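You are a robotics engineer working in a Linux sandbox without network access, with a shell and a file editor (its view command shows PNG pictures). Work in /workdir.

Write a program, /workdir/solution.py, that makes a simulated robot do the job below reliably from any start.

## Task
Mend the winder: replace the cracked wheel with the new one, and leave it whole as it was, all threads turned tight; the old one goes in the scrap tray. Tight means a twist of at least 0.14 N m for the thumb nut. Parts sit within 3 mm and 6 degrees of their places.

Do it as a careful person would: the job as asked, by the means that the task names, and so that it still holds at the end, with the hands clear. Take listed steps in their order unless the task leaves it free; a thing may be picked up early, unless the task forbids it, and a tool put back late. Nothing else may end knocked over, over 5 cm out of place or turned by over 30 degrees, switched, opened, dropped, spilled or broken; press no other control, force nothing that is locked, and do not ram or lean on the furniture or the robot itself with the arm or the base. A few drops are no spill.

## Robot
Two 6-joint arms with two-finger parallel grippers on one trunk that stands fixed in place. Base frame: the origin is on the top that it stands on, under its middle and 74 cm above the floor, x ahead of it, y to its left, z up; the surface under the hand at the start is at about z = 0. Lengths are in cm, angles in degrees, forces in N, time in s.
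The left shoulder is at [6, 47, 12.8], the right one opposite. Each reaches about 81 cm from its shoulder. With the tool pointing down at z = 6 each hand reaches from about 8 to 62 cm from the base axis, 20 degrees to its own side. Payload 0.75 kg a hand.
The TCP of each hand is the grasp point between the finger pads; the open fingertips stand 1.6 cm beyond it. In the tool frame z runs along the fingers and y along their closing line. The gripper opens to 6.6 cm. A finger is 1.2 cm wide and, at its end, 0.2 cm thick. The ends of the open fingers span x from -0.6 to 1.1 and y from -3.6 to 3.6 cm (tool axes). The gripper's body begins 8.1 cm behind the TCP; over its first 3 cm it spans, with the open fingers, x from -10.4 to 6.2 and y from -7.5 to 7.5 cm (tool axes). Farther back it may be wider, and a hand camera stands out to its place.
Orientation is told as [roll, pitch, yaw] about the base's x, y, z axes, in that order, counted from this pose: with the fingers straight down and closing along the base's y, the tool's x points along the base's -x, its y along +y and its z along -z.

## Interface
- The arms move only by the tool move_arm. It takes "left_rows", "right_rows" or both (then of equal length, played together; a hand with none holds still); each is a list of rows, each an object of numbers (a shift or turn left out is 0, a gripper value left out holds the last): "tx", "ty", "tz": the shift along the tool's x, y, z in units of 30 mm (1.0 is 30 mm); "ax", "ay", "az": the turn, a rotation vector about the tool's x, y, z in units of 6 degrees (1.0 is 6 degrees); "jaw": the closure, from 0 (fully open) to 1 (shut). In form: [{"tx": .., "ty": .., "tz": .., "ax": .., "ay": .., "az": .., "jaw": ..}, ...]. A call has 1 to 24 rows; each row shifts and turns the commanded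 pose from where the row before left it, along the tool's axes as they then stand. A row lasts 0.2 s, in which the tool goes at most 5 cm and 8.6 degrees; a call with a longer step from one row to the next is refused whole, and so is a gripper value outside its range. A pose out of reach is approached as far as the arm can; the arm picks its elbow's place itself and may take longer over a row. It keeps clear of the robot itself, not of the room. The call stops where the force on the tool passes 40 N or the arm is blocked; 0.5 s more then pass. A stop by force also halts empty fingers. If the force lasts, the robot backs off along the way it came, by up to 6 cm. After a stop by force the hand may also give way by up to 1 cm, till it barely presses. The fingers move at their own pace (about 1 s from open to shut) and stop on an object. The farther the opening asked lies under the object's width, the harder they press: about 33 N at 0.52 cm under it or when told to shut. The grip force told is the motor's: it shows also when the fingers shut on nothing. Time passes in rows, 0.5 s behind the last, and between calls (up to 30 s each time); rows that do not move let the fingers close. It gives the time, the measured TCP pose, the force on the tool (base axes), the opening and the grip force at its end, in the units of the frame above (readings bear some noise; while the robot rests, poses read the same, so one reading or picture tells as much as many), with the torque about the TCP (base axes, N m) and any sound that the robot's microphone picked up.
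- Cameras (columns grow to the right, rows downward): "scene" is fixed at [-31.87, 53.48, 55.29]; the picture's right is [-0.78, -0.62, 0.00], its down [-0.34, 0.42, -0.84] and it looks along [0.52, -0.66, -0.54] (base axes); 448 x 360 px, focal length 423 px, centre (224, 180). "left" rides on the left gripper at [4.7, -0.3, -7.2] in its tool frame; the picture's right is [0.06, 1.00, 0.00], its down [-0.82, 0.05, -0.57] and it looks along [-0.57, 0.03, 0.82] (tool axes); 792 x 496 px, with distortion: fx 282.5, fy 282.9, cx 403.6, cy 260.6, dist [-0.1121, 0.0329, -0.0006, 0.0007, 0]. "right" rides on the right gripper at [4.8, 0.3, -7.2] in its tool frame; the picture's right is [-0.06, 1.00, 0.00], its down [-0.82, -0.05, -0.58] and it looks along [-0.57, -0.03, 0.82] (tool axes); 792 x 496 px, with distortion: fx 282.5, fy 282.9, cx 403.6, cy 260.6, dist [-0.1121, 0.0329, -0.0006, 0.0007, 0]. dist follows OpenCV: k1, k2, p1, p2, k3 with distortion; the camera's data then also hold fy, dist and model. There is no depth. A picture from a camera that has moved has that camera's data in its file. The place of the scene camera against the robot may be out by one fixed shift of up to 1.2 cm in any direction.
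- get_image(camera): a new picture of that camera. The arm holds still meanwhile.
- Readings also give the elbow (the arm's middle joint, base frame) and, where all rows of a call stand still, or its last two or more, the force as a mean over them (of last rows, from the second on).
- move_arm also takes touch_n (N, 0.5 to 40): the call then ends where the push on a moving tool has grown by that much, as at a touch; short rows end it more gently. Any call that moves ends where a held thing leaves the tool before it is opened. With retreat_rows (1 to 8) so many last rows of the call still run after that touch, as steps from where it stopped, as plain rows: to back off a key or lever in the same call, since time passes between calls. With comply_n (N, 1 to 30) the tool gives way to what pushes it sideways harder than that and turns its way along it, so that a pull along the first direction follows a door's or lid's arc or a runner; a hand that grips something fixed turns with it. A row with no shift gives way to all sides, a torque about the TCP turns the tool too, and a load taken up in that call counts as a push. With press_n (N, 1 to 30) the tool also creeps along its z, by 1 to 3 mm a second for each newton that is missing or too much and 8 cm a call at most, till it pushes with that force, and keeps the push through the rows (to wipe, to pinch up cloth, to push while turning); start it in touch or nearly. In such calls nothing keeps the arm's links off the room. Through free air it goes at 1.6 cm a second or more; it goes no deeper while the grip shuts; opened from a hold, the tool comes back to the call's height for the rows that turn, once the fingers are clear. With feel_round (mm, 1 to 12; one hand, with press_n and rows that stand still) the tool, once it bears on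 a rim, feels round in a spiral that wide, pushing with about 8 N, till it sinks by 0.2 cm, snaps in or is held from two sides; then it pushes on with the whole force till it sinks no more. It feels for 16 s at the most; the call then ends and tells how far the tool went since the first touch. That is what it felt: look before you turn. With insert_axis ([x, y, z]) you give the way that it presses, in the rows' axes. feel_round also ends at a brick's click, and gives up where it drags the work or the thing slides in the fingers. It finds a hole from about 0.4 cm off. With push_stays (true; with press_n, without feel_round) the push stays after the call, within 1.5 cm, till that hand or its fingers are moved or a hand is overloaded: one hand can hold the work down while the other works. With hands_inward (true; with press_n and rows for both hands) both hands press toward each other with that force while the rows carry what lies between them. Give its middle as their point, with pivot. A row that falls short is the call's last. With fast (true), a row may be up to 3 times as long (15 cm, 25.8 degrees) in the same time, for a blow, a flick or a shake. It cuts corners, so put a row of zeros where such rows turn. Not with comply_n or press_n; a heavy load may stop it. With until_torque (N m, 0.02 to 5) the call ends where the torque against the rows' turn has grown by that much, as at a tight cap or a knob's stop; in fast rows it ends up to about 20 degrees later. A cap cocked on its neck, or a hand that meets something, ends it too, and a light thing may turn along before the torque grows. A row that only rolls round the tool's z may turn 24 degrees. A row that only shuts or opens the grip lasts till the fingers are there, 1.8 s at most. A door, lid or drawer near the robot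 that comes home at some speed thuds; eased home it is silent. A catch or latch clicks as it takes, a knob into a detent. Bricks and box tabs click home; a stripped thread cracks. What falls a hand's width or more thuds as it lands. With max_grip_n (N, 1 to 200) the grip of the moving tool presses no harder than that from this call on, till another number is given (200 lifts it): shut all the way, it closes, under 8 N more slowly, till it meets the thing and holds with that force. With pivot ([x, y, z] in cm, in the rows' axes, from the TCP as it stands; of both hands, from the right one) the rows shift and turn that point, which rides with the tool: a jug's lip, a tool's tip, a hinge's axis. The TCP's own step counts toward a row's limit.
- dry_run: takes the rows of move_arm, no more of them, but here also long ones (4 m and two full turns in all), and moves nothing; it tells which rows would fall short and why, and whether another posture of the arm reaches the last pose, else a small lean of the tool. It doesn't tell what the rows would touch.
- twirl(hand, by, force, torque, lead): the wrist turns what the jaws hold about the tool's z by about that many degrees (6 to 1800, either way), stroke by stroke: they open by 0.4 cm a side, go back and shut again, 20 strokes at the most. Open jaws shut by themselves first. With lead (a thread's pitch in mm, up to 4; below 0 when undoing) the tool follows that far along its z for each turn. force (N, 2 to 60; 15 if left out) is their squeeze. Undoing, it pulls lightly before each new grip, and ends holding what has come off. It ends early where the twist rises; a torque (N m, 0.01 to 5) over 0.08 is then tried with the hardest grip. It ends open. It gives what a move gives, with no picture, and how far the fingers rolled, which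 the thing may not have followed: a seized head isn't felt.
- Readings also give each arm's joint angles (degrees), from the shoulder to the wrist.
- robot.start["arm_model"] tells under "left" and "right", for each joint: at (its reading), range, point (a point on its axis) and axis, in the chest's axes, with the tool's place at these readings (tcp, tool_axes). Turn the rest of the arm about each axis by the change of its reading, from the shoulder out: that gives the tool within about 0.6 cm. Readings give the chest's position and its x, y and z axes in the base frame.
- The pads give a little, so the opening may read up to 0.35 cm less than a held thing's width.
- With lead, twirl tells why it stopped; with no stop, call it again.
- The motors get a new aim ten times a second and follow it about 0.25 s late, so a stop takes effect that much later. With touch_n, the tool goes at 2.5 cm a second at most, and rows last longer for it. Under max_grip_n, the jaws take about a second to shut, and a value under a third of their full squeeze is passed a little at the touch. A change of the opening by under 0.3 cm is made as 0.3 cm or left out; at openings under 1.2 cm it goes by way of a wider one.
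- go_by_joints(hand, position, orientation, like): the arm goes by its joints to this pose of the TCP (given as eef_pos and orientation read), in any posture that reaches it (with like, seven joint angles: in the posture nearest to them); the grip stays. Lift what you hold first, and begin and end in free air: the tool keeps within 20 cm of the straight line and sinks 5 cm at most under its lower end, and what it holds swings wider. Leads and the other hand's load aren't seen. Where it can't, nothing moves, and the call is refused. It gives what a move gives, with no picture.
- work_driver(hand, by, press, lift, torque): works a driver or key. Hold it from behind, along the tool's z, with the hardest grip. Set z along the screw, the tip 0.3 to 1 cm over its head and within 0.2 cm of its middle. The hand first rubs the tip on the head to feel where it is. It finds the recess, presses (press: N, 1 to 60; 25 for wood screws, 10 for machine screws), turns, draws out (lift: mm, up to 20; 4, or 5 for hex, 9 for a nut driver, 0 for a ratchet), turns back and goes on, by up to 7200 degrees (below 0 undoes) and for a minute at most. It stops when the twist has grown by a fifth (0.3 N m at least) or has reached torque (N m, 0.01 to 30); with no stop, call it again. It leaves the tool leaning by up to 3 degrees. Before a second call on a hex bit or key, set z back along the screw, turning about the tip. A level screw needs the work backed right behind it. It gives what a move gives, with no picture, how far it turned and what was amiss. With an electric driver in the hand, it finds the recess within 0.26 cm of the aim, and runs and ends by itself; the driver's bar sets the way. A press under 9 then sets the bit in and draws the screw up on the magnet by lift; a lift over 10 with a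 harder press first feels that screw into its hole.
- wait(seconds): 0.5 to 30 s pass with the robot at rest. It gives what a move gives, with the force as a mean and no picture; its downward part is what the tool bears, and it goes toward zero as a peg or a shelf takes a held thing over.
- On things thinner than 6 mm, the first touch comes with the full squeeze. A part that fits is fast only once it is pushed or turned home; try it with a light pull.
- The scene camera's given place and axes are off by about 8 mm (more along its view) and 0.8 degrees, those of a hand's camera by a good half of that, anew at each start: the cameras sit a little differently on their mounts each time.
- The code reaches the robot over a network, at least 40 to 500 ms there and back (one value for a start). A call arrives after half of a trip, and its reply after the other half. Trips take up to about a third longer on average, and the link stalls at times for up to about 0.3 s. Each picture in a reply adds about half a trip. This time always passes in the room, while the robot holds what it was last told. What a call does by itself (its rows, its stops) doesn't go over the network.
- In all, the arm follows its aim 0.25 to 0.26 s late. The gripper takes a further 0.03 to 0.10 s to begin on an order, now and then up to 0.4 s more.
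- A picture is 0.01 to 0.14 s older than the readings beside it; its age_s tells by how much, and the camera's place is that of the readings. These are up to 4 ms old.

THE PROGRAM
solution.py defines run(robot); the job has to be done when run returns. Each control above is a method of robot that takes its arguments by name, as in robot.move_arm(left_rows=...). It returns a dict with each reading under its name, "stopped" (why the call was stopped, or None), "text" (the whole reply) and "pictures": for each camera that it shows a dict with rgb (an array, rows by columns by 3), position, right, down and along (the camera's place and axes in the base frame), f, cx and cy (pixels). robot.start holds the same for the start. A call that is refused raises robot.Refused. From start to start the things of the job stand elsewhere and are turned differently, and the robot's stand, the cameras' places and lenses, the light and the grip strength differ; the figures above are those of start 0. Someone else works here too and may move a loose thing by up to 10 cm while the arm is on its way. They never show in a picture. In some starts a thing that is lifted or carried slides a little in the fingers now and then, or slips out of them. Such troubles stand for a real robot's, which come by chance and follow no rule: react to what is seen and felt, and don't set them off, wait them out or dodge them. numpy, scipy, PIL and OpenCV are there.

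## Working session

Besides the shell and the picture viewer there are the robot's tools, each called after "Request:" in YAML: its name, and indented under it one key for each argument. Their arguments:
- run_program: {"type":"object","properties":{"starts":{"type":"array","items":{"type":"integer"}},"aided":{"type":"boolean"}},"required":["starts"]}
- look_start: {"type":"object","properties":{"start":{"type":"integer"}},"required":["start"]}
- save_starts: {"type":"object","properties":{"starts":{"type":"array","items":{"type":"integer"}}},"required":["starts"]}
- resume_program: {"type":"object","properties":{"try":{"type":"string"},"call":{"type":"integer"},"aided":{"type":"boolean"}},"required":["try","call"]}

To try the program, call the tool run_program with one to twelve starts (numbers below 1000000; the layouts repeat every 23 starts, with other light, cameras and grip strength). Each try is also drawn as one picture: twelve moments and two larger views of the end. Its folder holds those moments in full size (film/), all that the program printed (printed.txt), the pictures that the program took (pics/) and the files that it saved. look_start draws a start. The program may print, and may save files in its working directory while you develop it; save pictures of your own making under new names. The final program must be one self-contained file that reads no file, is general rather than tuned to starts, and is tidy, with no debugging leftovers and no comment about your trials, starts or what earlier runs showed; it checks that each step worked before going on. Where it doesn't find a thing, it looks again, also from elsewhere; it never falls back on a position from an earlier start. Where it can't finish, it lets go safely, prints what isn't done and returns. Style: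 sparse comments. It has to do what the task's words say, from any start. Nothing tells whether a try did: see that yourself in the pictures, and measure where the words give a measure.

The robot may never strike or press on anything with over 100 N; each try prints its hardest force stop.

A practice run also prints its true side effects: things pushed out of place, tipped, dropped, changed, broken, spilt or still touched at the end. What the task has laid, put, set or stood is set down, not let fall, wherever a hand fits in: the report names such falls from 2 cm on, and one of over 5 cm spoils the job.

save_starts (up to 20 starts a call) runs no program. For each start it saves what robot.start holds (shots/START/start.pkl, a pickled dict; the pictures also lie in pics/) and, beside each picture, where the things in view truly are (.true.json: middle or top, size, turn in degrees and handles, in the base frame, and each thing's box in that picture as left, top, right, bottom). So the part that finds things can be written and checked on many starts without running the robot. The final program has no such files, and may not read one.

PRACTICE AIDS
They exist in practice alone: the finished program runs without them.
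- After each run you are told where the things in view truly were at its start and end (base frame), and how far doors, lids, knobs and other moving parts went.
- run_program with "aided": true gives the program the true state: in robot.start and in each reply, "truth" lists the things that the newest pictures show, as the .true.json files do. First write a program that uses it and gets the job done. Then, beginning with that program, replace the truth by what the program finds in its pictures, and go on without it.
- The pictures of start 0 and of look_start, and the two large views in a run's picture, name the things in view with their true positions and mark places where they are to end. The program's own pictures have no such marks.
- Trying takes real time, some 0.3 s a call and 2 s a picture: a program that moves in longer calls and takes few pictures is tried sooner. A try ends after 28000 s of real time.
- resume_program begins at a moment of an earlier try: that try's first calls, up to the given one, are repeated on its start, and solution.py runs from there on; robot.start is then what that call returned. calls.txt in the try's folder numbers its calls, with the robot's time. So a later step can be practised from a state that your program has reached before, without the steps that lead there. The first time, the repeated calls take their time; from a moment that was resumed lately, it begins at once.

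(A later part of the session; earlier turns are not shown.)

View /workdir/pics/m.png

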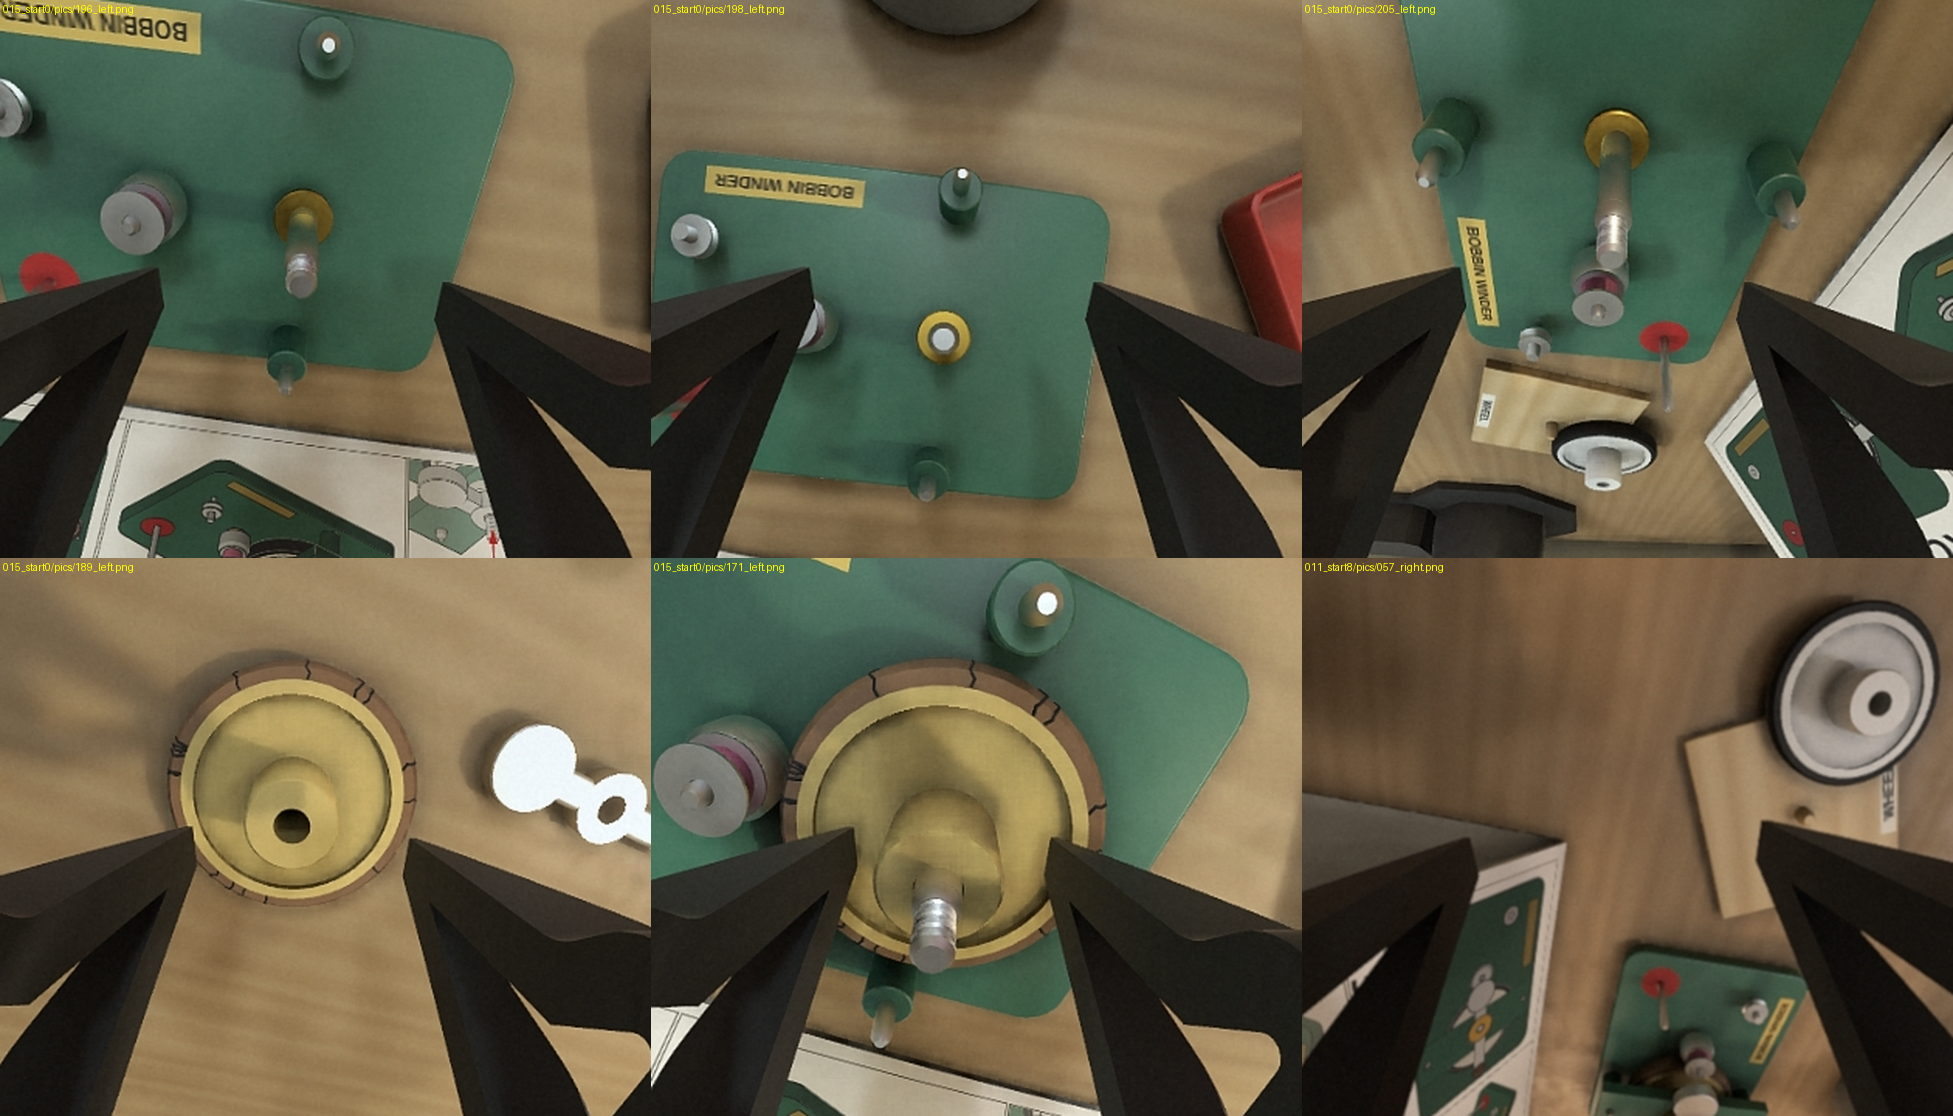

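```bash
cd /workdir; ls; ls src dev; wc -l src/*.py dev/*.py; cat src/a_head.py src/b_edges.py
```

```text
__pycache__
dev
pics
runs
shots
solution.py
src
start0
dev:
ba0.py
base0.py
base1.py
cal_f.py
cal_k.py
cal_w.py
e1.py
e2.py
e3.py
e4.py
e5.py
e6.py
e7.py
e8.py
hook.py
lay.py
lay2.py
ld.py
lib.py
mk.sh
mont.py
mounts.pkl
stiff.py
t1.py
t2.py
t3.py
tmpw.py
wobs.pkl

src:
a_head.py
b_edges.py
c_shapes.py
d_arm.py
   54 src/a_head.py
  201 src/b_edges.py
   26 src/c_shapes.py
  164 src/d_arm.py
   27 dev/ba0.py
   33 dev/base0.py
   60 dev/base1.py
   48 dev/cal_f.py
   14 dev/cal_k.py
   50 dev/cal_w.py
   21 dev/e1.py
   22 dev/e2.py
   20 dev/e3.py
   21 dev/e4.py
   32 dev/e5.py
   21 dev/e6.py
   28 dev/e7.py
   16 dev/e8.py
   24 dev/hook.py
   12 dev/lay.py
   21 dev/lay2.py
    4 dev/ld.py
   52 dev/lib.py
   19 dev/mont.py
   24 dev/stiff.py
   21 dev/t1.py
   49 dev/t2.py
   22 dev/t3.py
   91 dev/tmpw.py
 1197 total
"""Replace the bobbin winder's cracked wheel, guided by the hand cameras."""
import cv2
import numpy as np
from scipy.spatial.transform import Rotation

rad, deg, norm, inv = np.radians, np.degrees, np.linalg.norm, np.linalg.inv
DOWN = np.diag([-1.0, 1.0, -1.0])
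UP = np.array([0.0, 0.0, 1.0])


def rot(v):
    return Rotation.from_rotvec(v).as_matrix()


def rvec(R):
    return Rotation.from_matrix(R).as_rotvec()


def pose(R=np.eye(3), p=(0, 0, 0)):
    T = np.eye(4)
    T[:3, :3], T[:3, 3] = R, p
    return T


def flat(x=0.0, y=0.0, z=0.0, yaw=0.0):
    return pose(rot(UP * rad(yaw)), (x, y, z))


def yaw_of(T):
    return deg(np.arctan2(T[1, 0], T[0, 0]))


def tilt_of(T):
    return deg(np.arccos(np.clip(T[2, 2], -1, 1)))


def wrap(angle, period=360):
    return (angle + period / 2) % period - period / 2


def apply(T, X):
    return np.asarray(X, float) @ T[:3, :3].T + T[:3, 3]


def diff(A, B):
    return np.r_[B[:3, 3] - A[:3, 3], rvec(B[:3, :3] @ A[:3, :3].T)]


def nudge(T, d):
    return pose(rot(d[3:]) @ T[:3, :3], T[:3, 3] + d[:3])


def shifted(T, d):
    return pose(T[:3, :3], T[:3, 3] + d)


# ---------------------------------------------------------------- edge models

# Expected change of log colour on crossing an edge outward; ANY takes either sign.
ANY = (0.0, 0.0, 0.0)
GREEN = (0.9, -0.9, 0.0)
YELLOW = (-0.7, 0.0, 0.7)
RED = (-0.8, 0.8, 0.0)
DARK = (0.33, 0.33, 0.33)
LIGHT = (-0.33, -0.33, -0.33)


def circle(r, x=0.0, y=0.0, n=40):
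    a = (np.arange(n) + 0.5) * 2 * np.pi / n
    out = np.c_[np.cos(a), np.sin(a)]
    return out * r + (x, y), out


def segment(a, b, n):
    a, b = np.array(a, float), np.array(b, float)
    d = (b - a) / norm(b - a)
    return a + np.outer((np.arange(n) + 0.5) / n, b - a), np.tile([d[1], -d[0]], (n, 1))


def rectangle(x0, x1, y0, y1, r=0.0, counts=(20, 20)):
    parts = [segment((x0 + r, y0), (x1 - r, y0), counts[0]), segment((x1, y0 + r), (x1, y1 - r), counts[1]),
             segment((x1 - r, y1), (x0 + r, y1), counts[0]), segment((x0, y1 - r), (x0, y0 + r), counts[1])]
    if r:
        pts, out = circle(r, n=16)
        parts.append((pts + np.where(out > 0, (x1 - r, y1 - r), (x0 + r, y0 + r)), out))
    return np.vstack([p[0] for p in parts]), np.vstack([p[1] for p in parts])


class Shape:
    """Sampled edges of a rigid thing, and the simple solids with which it hides edges."""

    def __init__(self):
        self.P, self.out, self.along, self.colour = (np.zeros((0, 3)) for _ in range(4))
        self.side, self.tag = np.zeros(0), np.zeros(0, str)
        self.cylinders, self.boxes = [], []

    def add(self, P, out, along, colour, side=0, tag=''):
        n = len(P)
        self.P, self.out = np.vstack([self.P, P]), np.vstack([self.out, np.broadcast_to(out, (n, 3))])
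        self.along = np.vstack([self.along, np.broadcast_to(along, (n, 3))])
        self.colour = np.vstack([self.colour, np.tile(colour, (n, 1))])
        self.side, self.tag = np.r_[self.side, np.full(n, side)], np.r_[self.tag, np.full(n, tag)]

    def edge(self, outline, z, colour=ANY, side=0, tag=''):
        """side 1 or -1 keeps the edge only where its outward wall faces the camera, or faces away."""
        pts, out = outline
        out = np.c_[out, np.zeros(len(out))]
        self.add(np.c_[pts, np.full(len(pts), z)], out, np.cross(UP, out), colour, side, tag)

    def silhouette(self, outline, z0, z1, colour, tag=''):
        self.edge(outline, z0, colour, 1, tag)
        self.edge(outline, z1, colour, -1, tag)

    def hides(self, eye, X):
        """Which points X are hidden from eye; both in the shape's frame."""
        d = eye - X
        length = norm(d, axis=1)
        d = d / length[:, None]
        d = np.where(abs(d) < 1e-9, 1e-9, d)
        hidden = np.zeros(len(X), bool)
        for lo, hi in self.boxes:
            a, b = (lo - X) / d, (hi - X) / d
            enter, leave = np.minimum(a, b).max(1), np.maximum(a, b).min(1)
            hidden |= np.minimum(leave, length) > np.maximum(enter, 0.25)
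        for x, y, r, z0, z1 in self.cylinders:
            q = X[:, :2] - (x, y)
            a, b = (d[:, :2] ** 2).sum(1), (q * d[:, :2]).sum(1)
            root = b * b - a * ((q * q).sum(1) - r * r)
            s = np.sqrt(np.maximum(root, 0))
            u, v = (z0 - X[:, 2]) / d[:, 2], (z1 - X[:, 2]) / d[:, 2]
            enter, leave = np.maximum((-b - s) / a, np.minimum(u, v)), np.minimum((-b + s) / a, np.maximum(u, v))
            hidden |= (root > 0) & (np.minimum(leave, length) > np.maximum(enter, 0.25))
        return hidden


class View:
    """One picture, with the camera's pose C in the frame that its things are placed in."""

    def __init__(self, pic, C=None):
        self.rgb = np.ascontiguousarray(pic['rgb'])
        self.img = cv2.GaussianBlur(self.rgb.astype(np.float32), (0, 0), 0.7)
        self.height, self.width = self.rgb.shape[:2]
        self.f = np.array([pic['f'], pic.get('fy', pic['f'])], float)
        self.centre = np.array([pic['cx'], pic['cy']], float)
        self.dist = np.array(pic.get('dist', np.zeros(5)), float)
        given = pose(Rotation.from_matrix(np.c_[pic['right'], pic['down'], pic['along']]).as_matrix(), pic['position'])
        self.C = given if C is None else C
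        self.mask = np.zeros((self.height, self.width), np.uint8)

    def project(self, X):
        Y = (X - self.C[:3, 3]) @ self.C[:3, :3]
        depth = np.maximum(Y[..., 2], 0.2)
        x, y = np.clip(Y[..., 0] / depth, -2.5, 2.5), np.clip(Y[..., 1] / depth, -2.5, 2.5)
        k1, k2, p1, p2, k3 = self.dist
        r = x * x + y * y
        s = 1 + r * (k1 + r * (k2 + r * k3))
        uv = np.stack([x * s + 2 * p1 * x * y + p2 * (r + 2 * x * x), y * s + p1 * (r + 2 * y * y) + 2 * p2 * x * y], -1)
        return uv * self.f + self.centre

    def sample(self, image, uv, border=cv2.BORDER_REPLICATE):
        uv = uv.astype(np.float32)
        return cv2.remap(image, uv[..., 0], uv[..., 1], cv2.INTER_LINEAR, borderMode=border)

    def clear(self, uv, margin=3):
        ok = ((uv >= margin) & (uv < (self.width - 1 - margin, self.height - 1 - margin))).all(-1)
        ij = np.where(ok[..., None], uv, 0).round().astype(int)
        return ok & (self.mask[ij[..., 1], ij[..., 0]] == 0)

    def visible(self, shape, T, others=()):
        eye = apply(inv(T), self.C[:3, 3])
        facing = ((eye - shape.P) * shape.out).sum(1)
        ok = (shape.side * facing >= 0) & ~shape.hides(eye, shape.P)
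        X = apply(T, shape.P)
        for other, U in others:
            Ui = inv(U)
            ok &= ~other.hides(apply(Ui, self.C[:3, 3]), apply(Ui, X))
        return np.flatnonzero(ok & self.clear(self.project(X)))

    def normals(self, shape, T, index):
        P = shape.P[index]
        uv = self.project(apply(T, P))
        t = self.project(apply(T, P + 0.02 * shape.along[index])) - uv
        o = self.project(apply(T, P + 0.02 * shape.out[index])) - uv
        n = np.c_[t[:, 1], -t[:, 0]] / (norm(t, axis=1)[:, None] + 1e-9)
        return uv, n * np.where((n * o).sum(1) < 0, -1, 1)[:, None]

    def profiles(self, uv, n, colour, reach):
        """Edge strength and colour slope along each normal, at whole pixels from -reach to reach."""
        steps = np.arange(-reach - 3, reach + 4)
        line = uv[:, None] + n[:, None] * steps[None, :, None]
        t = np.c_[-n[:, 1], n[:, 0]][:, None]
        prof = sum(self.sample(self.img, line + k * t) for k in (-1.5, 0, 1.5)) / 3
        slope = (prof[:, 4:-2] - prof[:, 2:-4]) / 2
        level = (prof[:, :-6] + prof[:, 1:-5] + prof[:, 5:-1] + prof[:, 6:]) / 4 + 10
        g = slope / level
        signed = (g * colour[:, None]).sum(2)
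        strength = np.where(colour.any(1)[:, None], signed, norm(g, axis=2) * 0.58)
        return np.maximum(strength, 0), slope

    def find_edges(self, uv, n, colour, reach):
        """Offset of the likeliest edge along each normal, and a weight from 0 to 1."""
        strength, slope = self.profiles(uv, n, colour, reach + 1)
        steps = np.arange(-reach, reach + 1)
        mid = strength[:, 1:-1]
        peak = (mid >= strength[:, :-2]) & (mid >= strength[:, 2:])
        score = peak * mid / (mid + 0.06) * np.exp(-(steps / (reach + 0.5)) ** 2)
        k, rows = score.argmax(1) + 1, np.arange(len(uv))
        a, b, c = ((slope[rows, k + j] * slope[rows, k]).sum(1) for j in (-1, 0, 1))
        fine = np.clip((c - a) / (2 * np.maximum(2 * b - a - c, 1e-6)), -0.8, 0.8)
        weight = np.clip((strength[rows, k] - 0.012) / 0.035, 0, 1) * (score.max(1) > 0)
        return k - reach - 1 + fine, weight


class Fit:
    """A fitted pose T; support is the share of visible edge samples that found their edge."""

    def __init__(self, T, support=0.0, count=0, cov=np.eye(6)):
        self.T, self.support, self.count, self.cov = T, support, count, cov


def information(shift, turn, lever=(0, 0, 0)):
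    """Prior weight of a pose that may be shifted (cm), and turned (degrees) about a point at lever from it."""
    A = np.eye(6)
    A[:3, 3:] = np.cross(np.eye(3), lever).T * -1
    var = np.r_[np.broadcast_to(shift, 3), rad(np.broadcast_to(turn, 3))] ** 2
    return inv(A @ np.diag(var) @ A.T)


def fit_shape(sights, T, prior, reaches=(10, 6, 4, 3, 2, 2), anchor=None):
    """Fit a pose to sights: (view, shape, others that hide it)."""
    anchor = T if anchor is None else anchor
    H = prior
    for reach in reaches:
        found = []
        for view, shape, others in sights:
            index = view.visible(shape, T, others)
            if len(index):
                uv, n = view.normals(shape, T, index)
                offset, weight = view.find_edges(uv, n, shape.colour[index], reach)
                found.append((view, shape.P[index], uv + n * offset[:, None], n, weight))
        if not found:
            return Fit(T)
        weight = np.concatenate([f[4] for f in found])

        def misses(U):
            return np.concatenate([((v.project(apply(U, P)) - goal) * n).sum(1) for v, P, goal, n, _ in found])

        J = np.stack([(misses(nudge(T, e * 1e-4)) - misses(T)) / 1e-4 for e in np.eye(6)], 1)
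        for scale in (0.6, 0.4, 0.3):
            r = misses(T)
            w = 0.5 * weight / (1 + (r / (scale * reach)) ** 2) ** 2 / max(1, reach / 3) ** 2
            H = J.T @ (J * w[:, None]) + prior
            T = nudge(T, -np.linalg.solve(H, J.T @ (w * r) + prior @ diff(anchor, T)))
    good = weight * (abs(misses(T)) < 1.1)
    return Fit(T, good.mean(), good.sum(), inv(H))
```

```bash
cd /workdir; cat src/c_shapes.py src/d_arm.py; cat dev/hook.py dev/mk.sh
```

```text
# ---------------------------------------------------------------- the things

def finger_shape(opening):
    S = Shape()
    for s in (-1, 1):
        for a, b, out, n in (((-0.08, -0.006, 1.607), (0.62, -0.006, 1.607), (0, 0, 1), 5),
                             ((-0.273, 0.016, 1.35), (-2.351, 0.599, -4.3), (-1, 0, 0), 30),
                             ((0.866, 0.3, 1.3), (1.453, 1.655, -1.7), (0, 1, 0), 16),
                             ((2.354, 1.1, -4.327), (2.51, 2.6, -4.327), (1, 0, 1), 12)):
            a, b = (np.add(p, (0, opening / 2, 0)) * (1, s, 1) for p in (a, b))
            S.add(np.linspace(a, b, n), np.multiply(out, (1, s, 1)), (b - a) / norm(b - a), DARK)
    return S


def mask_fingers(view, tool, opening):
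    blade = [(-0.4, -0.03, 1.7), (0.8, -0.03, 1.7), (0.8, 0.25, 1.7), (-0.4, 0.25, 1.7), (-2.7, 0.6, -5),
             (2.1, 0.6, -4), (2.1, 2.9, -4), (-2.7, 3, -5)]
    knuckle = [(2.4, 0.5, -4.2), (2.6, 4.2, -4.2), (3.1, 0.5, -5), (3.1, 4.2, -5), (-2, 0.7, -6), (-2, 4.2, -6), (2.5, 4.2, -6)]
    for s in (-1, 1):
        for hull in (blade, knuckle):
            X = np.add(hull, (0, opening / 2, 0)) * (1, s, 1)
            X = (X[:, None] + X[None]).reshape(-1, 3) / 2
            cv2.fillConvexPoly(view.mask, cv2.convexHull(view.project(apply(tool, X)).astype(np.int32)), 1)
    view.mask = cv2.dilate(view.mask, np.ones((5, 5), np.uint8))


# ---------------------------------------------------------------- the arms

JOINTS = [0, 1, 3, 4, 5, 6]
SLACK = rad([0.27, 0.72, 0.42, 0.2, 0.22, 0.35])
SWING_LIMIT = rad(76.0)
OPEN = 6.6
ROW = ('tx', 'ty', 'tz', 'ax', 'ay', 'az')


class Arm:
    """One arm. T is the true tool pose: the readings, corrected by joint offsets that the camera measures."""

    def __init__(self, robot, side):
        self.robot, self.side, self.sign = robot, side, 1 if side == 'left' else -1
        model, chest = robot.start['arm_model'][side], np.array(robot.start['chest position'])
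        self.q = self.zero = rad(model['at'])[JOINTS]
        self.limits = rad(model['range'])[JOINTS]
        self.points = np.array(model['point'])[JOINTS] + chest
        self.axes = np.array(model['axis'])[JOINTS]
        self.axes /= norm(self.axes, axis=1)[:, None]
        self.home = pose(Rotation.from_matrix(np.array(model['tool_axes']).T).as_matrix(), model['tcp'] + chest)
        right, along = np.array([0.06 * self.sign, 0.9982, 0]), np.array([-0.574, 0.0345 * self.sign, 0.818])
        self.mount = pose(Rotation.from_matrix(np.c_[right, np.cross(along, right), along]).as_matrix(),
                          (4.745, -0.28 * self.sign, -7.175))
        self.offset = np.zeros(6)
        self.read(robot.start)
        self.aim = self.q.copy()

    def chain(self, q):
        """Tool pose and Jacobian at joint angles q."""
        G, axes, points = np.eye(4), [], []
        for axis, point, R in zip(self.axes, self.points, rot(self.axes * (q - self.zero)[:, None])):
            axes.append(G[:3, :3] @ axis)
            points.append(apply(G, point))
            G = G @ pose(R, point - R @ point)
        T, axes = G @ self.home, np.array(axes)
        return T, np.r_[np.cross(axes, T[:3, 3] - np.array(points)).T, axes.T]

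    def solve(self, T, q):
        for _ in range(40):
            F, J = self.chain(q)
            step = np.linalg.solve(J, diff(F, T))
            q = q + step * min(1, 0.4 / max(abs(step).max(), 1e-9))
            if abs(step).max() < 1e-4:
                break
        return q

    def read(self, reply):
        side = self.side
        turn = Rotation.from_euler('xyz', reply[side + '_orientation'], degrees=True).as_matrix()
        self.q = self.solve(pose(turn @ DOWN, reply[side + '_eef_pos']), rad(reply[side + '_joint angles'])[JOINTS])
        self.force, self.torque = np.array(reply[side + '_ft_force']), np.array(reply[side + '_wrist_torque'])
        self.opening, self.squeeze = reply[side + '_opening'], reply[side + '_grip_force']
        self.reply = reply

    @property
    def T(self):
        return self.chain(self.q + self.offset)[0]

    def correct(self, T):
        self.offset = self.solve(T, self.q + self.offset) - self.q

    def posture(self, T, margin=0.3):
        """The joint readings at which the tool is at T, or None if that is out of reach."""
        wrist = apply(T, (0, 0, -20)) - self.points[1]
        swing = np.arctan2(-self.sign * wrist[1], wrist[0])
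        if not 17 < norm(wrist) < 59 or swing > rad(84):
            return None
        roll = wrap(deg(swing) + self.sign * yaw_of(T @ pose(DOWN)))
        q = self.solve(T, np.r_[swing, rad([0, 80, 0, 100, roll])]) - self.offset
        q[5] = rad(wrap(deg(q[5])))
        inside = (q > self.limits[:, 0] + rad(3)).all() and (q < self.limits[:, 1] - rad(3)).all()
        return q if inside and q[0] < SWING_LIMIT - rad(margin) and q[4] > rad(15) and abs(q[3]) < rad(80) else None

    def reaches(self, T, margin=0.3):
        return self.posture(T, margin) is not None

    def least_lean(self, point, yaw, most=40):
        return next((lean for lean in range(0, most + 1) if self.reaches(hand(point, yaw, lean))), None)

    def route(self, goal, step):
        """Poses on a straight line to goal, rolling the way that the wrist allows."""
        q = self.posture(goal, -5)
        ends = []
        for T, q in ((self.T, self.q), (goal, self.q if q is None else q)):
            tilt = np.cross(T[:3, 2], UP)
            tilt *= np.arccos(min(1, -T[2, 2])) / max(norm(tilt), 1e-9)
            middle = self.sign * deg(q[5] - q[0])
            yaw = middle + wrap(yaw_of(pose(rot(-tilt) @ T[:3, :3] @ DOWN)) - middle)
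            ends.append(np.r_[T[:3, 3], tilt, rad(yaw)])
        d = ends[1] - ends[0]
        n = int(max(1, np.ceil(norm(d[:3]) / step), np.ceil(deg(norm(d[3:])) / 7)))
        return [pose(rot(v[3:6]) @ rot(UP * v[6]) @ DOWN, v[:3]) for v in np.linspace(ends[0], ends[1], n + 1)[1:]]

    def rows(self, aims):
        rows, last = [], self.chain(self.aim)[0]
        for aim in aims:
            T = self.chain(aim)[0]
            step = inv(last) @ T
            rows.append(dict(zip(ROW, map(float, np.r_[step[:3, 3] / 3, deg(rvec(step[:3, :3])) / 6]))))
            last = T
        return rows

    def send(self, rows, **options):
        self.read(self.robot.move_arm(**{self.side + '_rows': rows}, **options))
        return bool(self.reply['stopped']) or 'out of reach' in self.reply['text']

    def follow(self, poses, free=True, **options):
        """Go through true poses, leading each joint by its frictional slack. False if the move was cut short."""
        q, aims, lead = self.q, [self.aim], np.zeros(6)
        for T in poses:
            before, q = q, self.solve(T, q + self.offset) - self.offset
            lead = np.clip(lead + (q - before) / rad(0.12), -1, 1)
            aim = q + lead * SLACK
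            d = diff(self.chain(aims[-1])[0], self.chain(aim)[0])
            n = 1 + int(max(norm(d[:3]) / 4.7, deg(norm(d[3:])) / 8.3))
            aims += list(np.linspace(aims[-1], aim, n + 1)[1:])
        aims = aims[1:]
        for k in range(0, len(aims), 24):
            if self.send(self.rows(aims[k:k + 24]), **options):
                self.aim = self.q.copy()
                return False
            self.aim = aims[k:k + 24][-1]
        if free:
            lag = self.aim - self.q
            miss = np.where(abs(lead) == 1, lag - lead * SLACK, lag - np.clip(lag, -SLACK, SLACK))
            self.aim = self.aim - 0.5 * miss - 0.5 * (miss - np.clip(miss, -rad(0.4), rad(0.4)))
        return True

    def move(self, T, step=3.0, **options):
        return self.follow(self.route(T, step), **options)

    def settle(self, T, within=0.07, tries=6, point=(0, 0, 0)):
        for _ in range(tries):
            e = apply(T, point) - apply(self.T, point)
            if norm(e * (1, 1, 0.5)) < within and deg(norm(diff(self.T, T)[3:])) < 1:
                return True
            self.move(T)
        return False

    def jaws(self, opening, newtons=200):
        self.send([dict(jaw=float(np.clip(1 - opening / OPEN, 0, 1)))], max_grip_n=newtons)

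    def look(self):
        view = View(self.robot.get_image(camera=self.side)['pictures'][self.side], self.T @ self.mount)
        mask_fingers(view, self.T, self.opening)
        return view

    def calibrate(self, pic):
        """Find the camera's true mount from the outline of the fingers."""
        sights = [(View(pic, self.mount), finger_shape(self.opening), [])]
        prior = information(0.6, 0.6, self.mount[:3, 3])
        guesses = [pose(p=self.mount[:3, :3] @ (a, b, c)) for a in (-0.4, 0.4) for b in (-0.4, 0.4) for c in (-1, 0, 1)]
        best = max((fit_shape(sights, T, prior, (24, 16, 10, 6, 4, 2, 2), np.eye(4)) for T in guesses), key=lambda f: f.count)
        if best.support > 0.6:
            self.mount = inv(best.T) @ self.mount
        return best.support > 0.6


def hand(point, yaw, lean=0.0, side=0.0):
    """Tool pose with the fingers down and closing across the direction yaw; the wrist leans toward yaw."""
    return pose(rot(UP * rad(yaw)) @ rot((0, rad(lean), 0)) @ rot((rad(side), 0, 0)) @ DOWN, point)


# ---- dev hooks
import pickle as _pk, time as _time
_LOG = open('log.txt', 'w')
np.set_printoptions(suppress=True, linewidth=220, precision=2)
def log(*a): print(*a, file=_LOG, flush=True)
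_N = [0]
def _ori(T): return Rotation.from_matrix(T[:3, :3] @ DOWN).as_euler('xyz', degrees=True).round(1)
def _notes(r): return [l for l in r['text'].split('\n') if l and not l.startswith(('left_', 'right_', 'chest', 't:')) and 'joints allow' not in l]
_read = Arm.read
def _rd(s, r):
    _read(s, r)
    if 'truth' in r: s.truth = r['truth']
    log(f"   [{r['t']:.0f}] {s.side[0]}", s.T[:3, 3].round(2), _ori(s.T), 'F', s.force, 'M', s.torque, 'op', s.opening, s.squeeze, r['stopped'] or '', *(_notes(r) if r['t'] else []))
Arm.read = _rd
def _look(s):
    r = s.robot.get_image(camera=s.side); pic = r['pictures'][s.side]
    view = View(pic, s.T @ s.mount); mask_fingers(view, s.T, s.opening); _N[0] += 1
    if 'truth' in r: s.truth = r['truth']
    _pk.dump(dict(pic=pic, T=s.T, mount=s.mount, opening=s.opening, q=s.q, offset=s.offset, side=s.side, truth=r.get('truth'), t=s.reply['t']), open(f'v{_N[0]:03d}.pkl', 'wb'))
    log('   look', _N[0], s.side); view.n = _N[0]
    return view
Arm.look = _look
#!/bin/bash
cd /workdir; cat src/*.py dev/hook.py "$@" > solution.py; python -m py_compile solution.py
```

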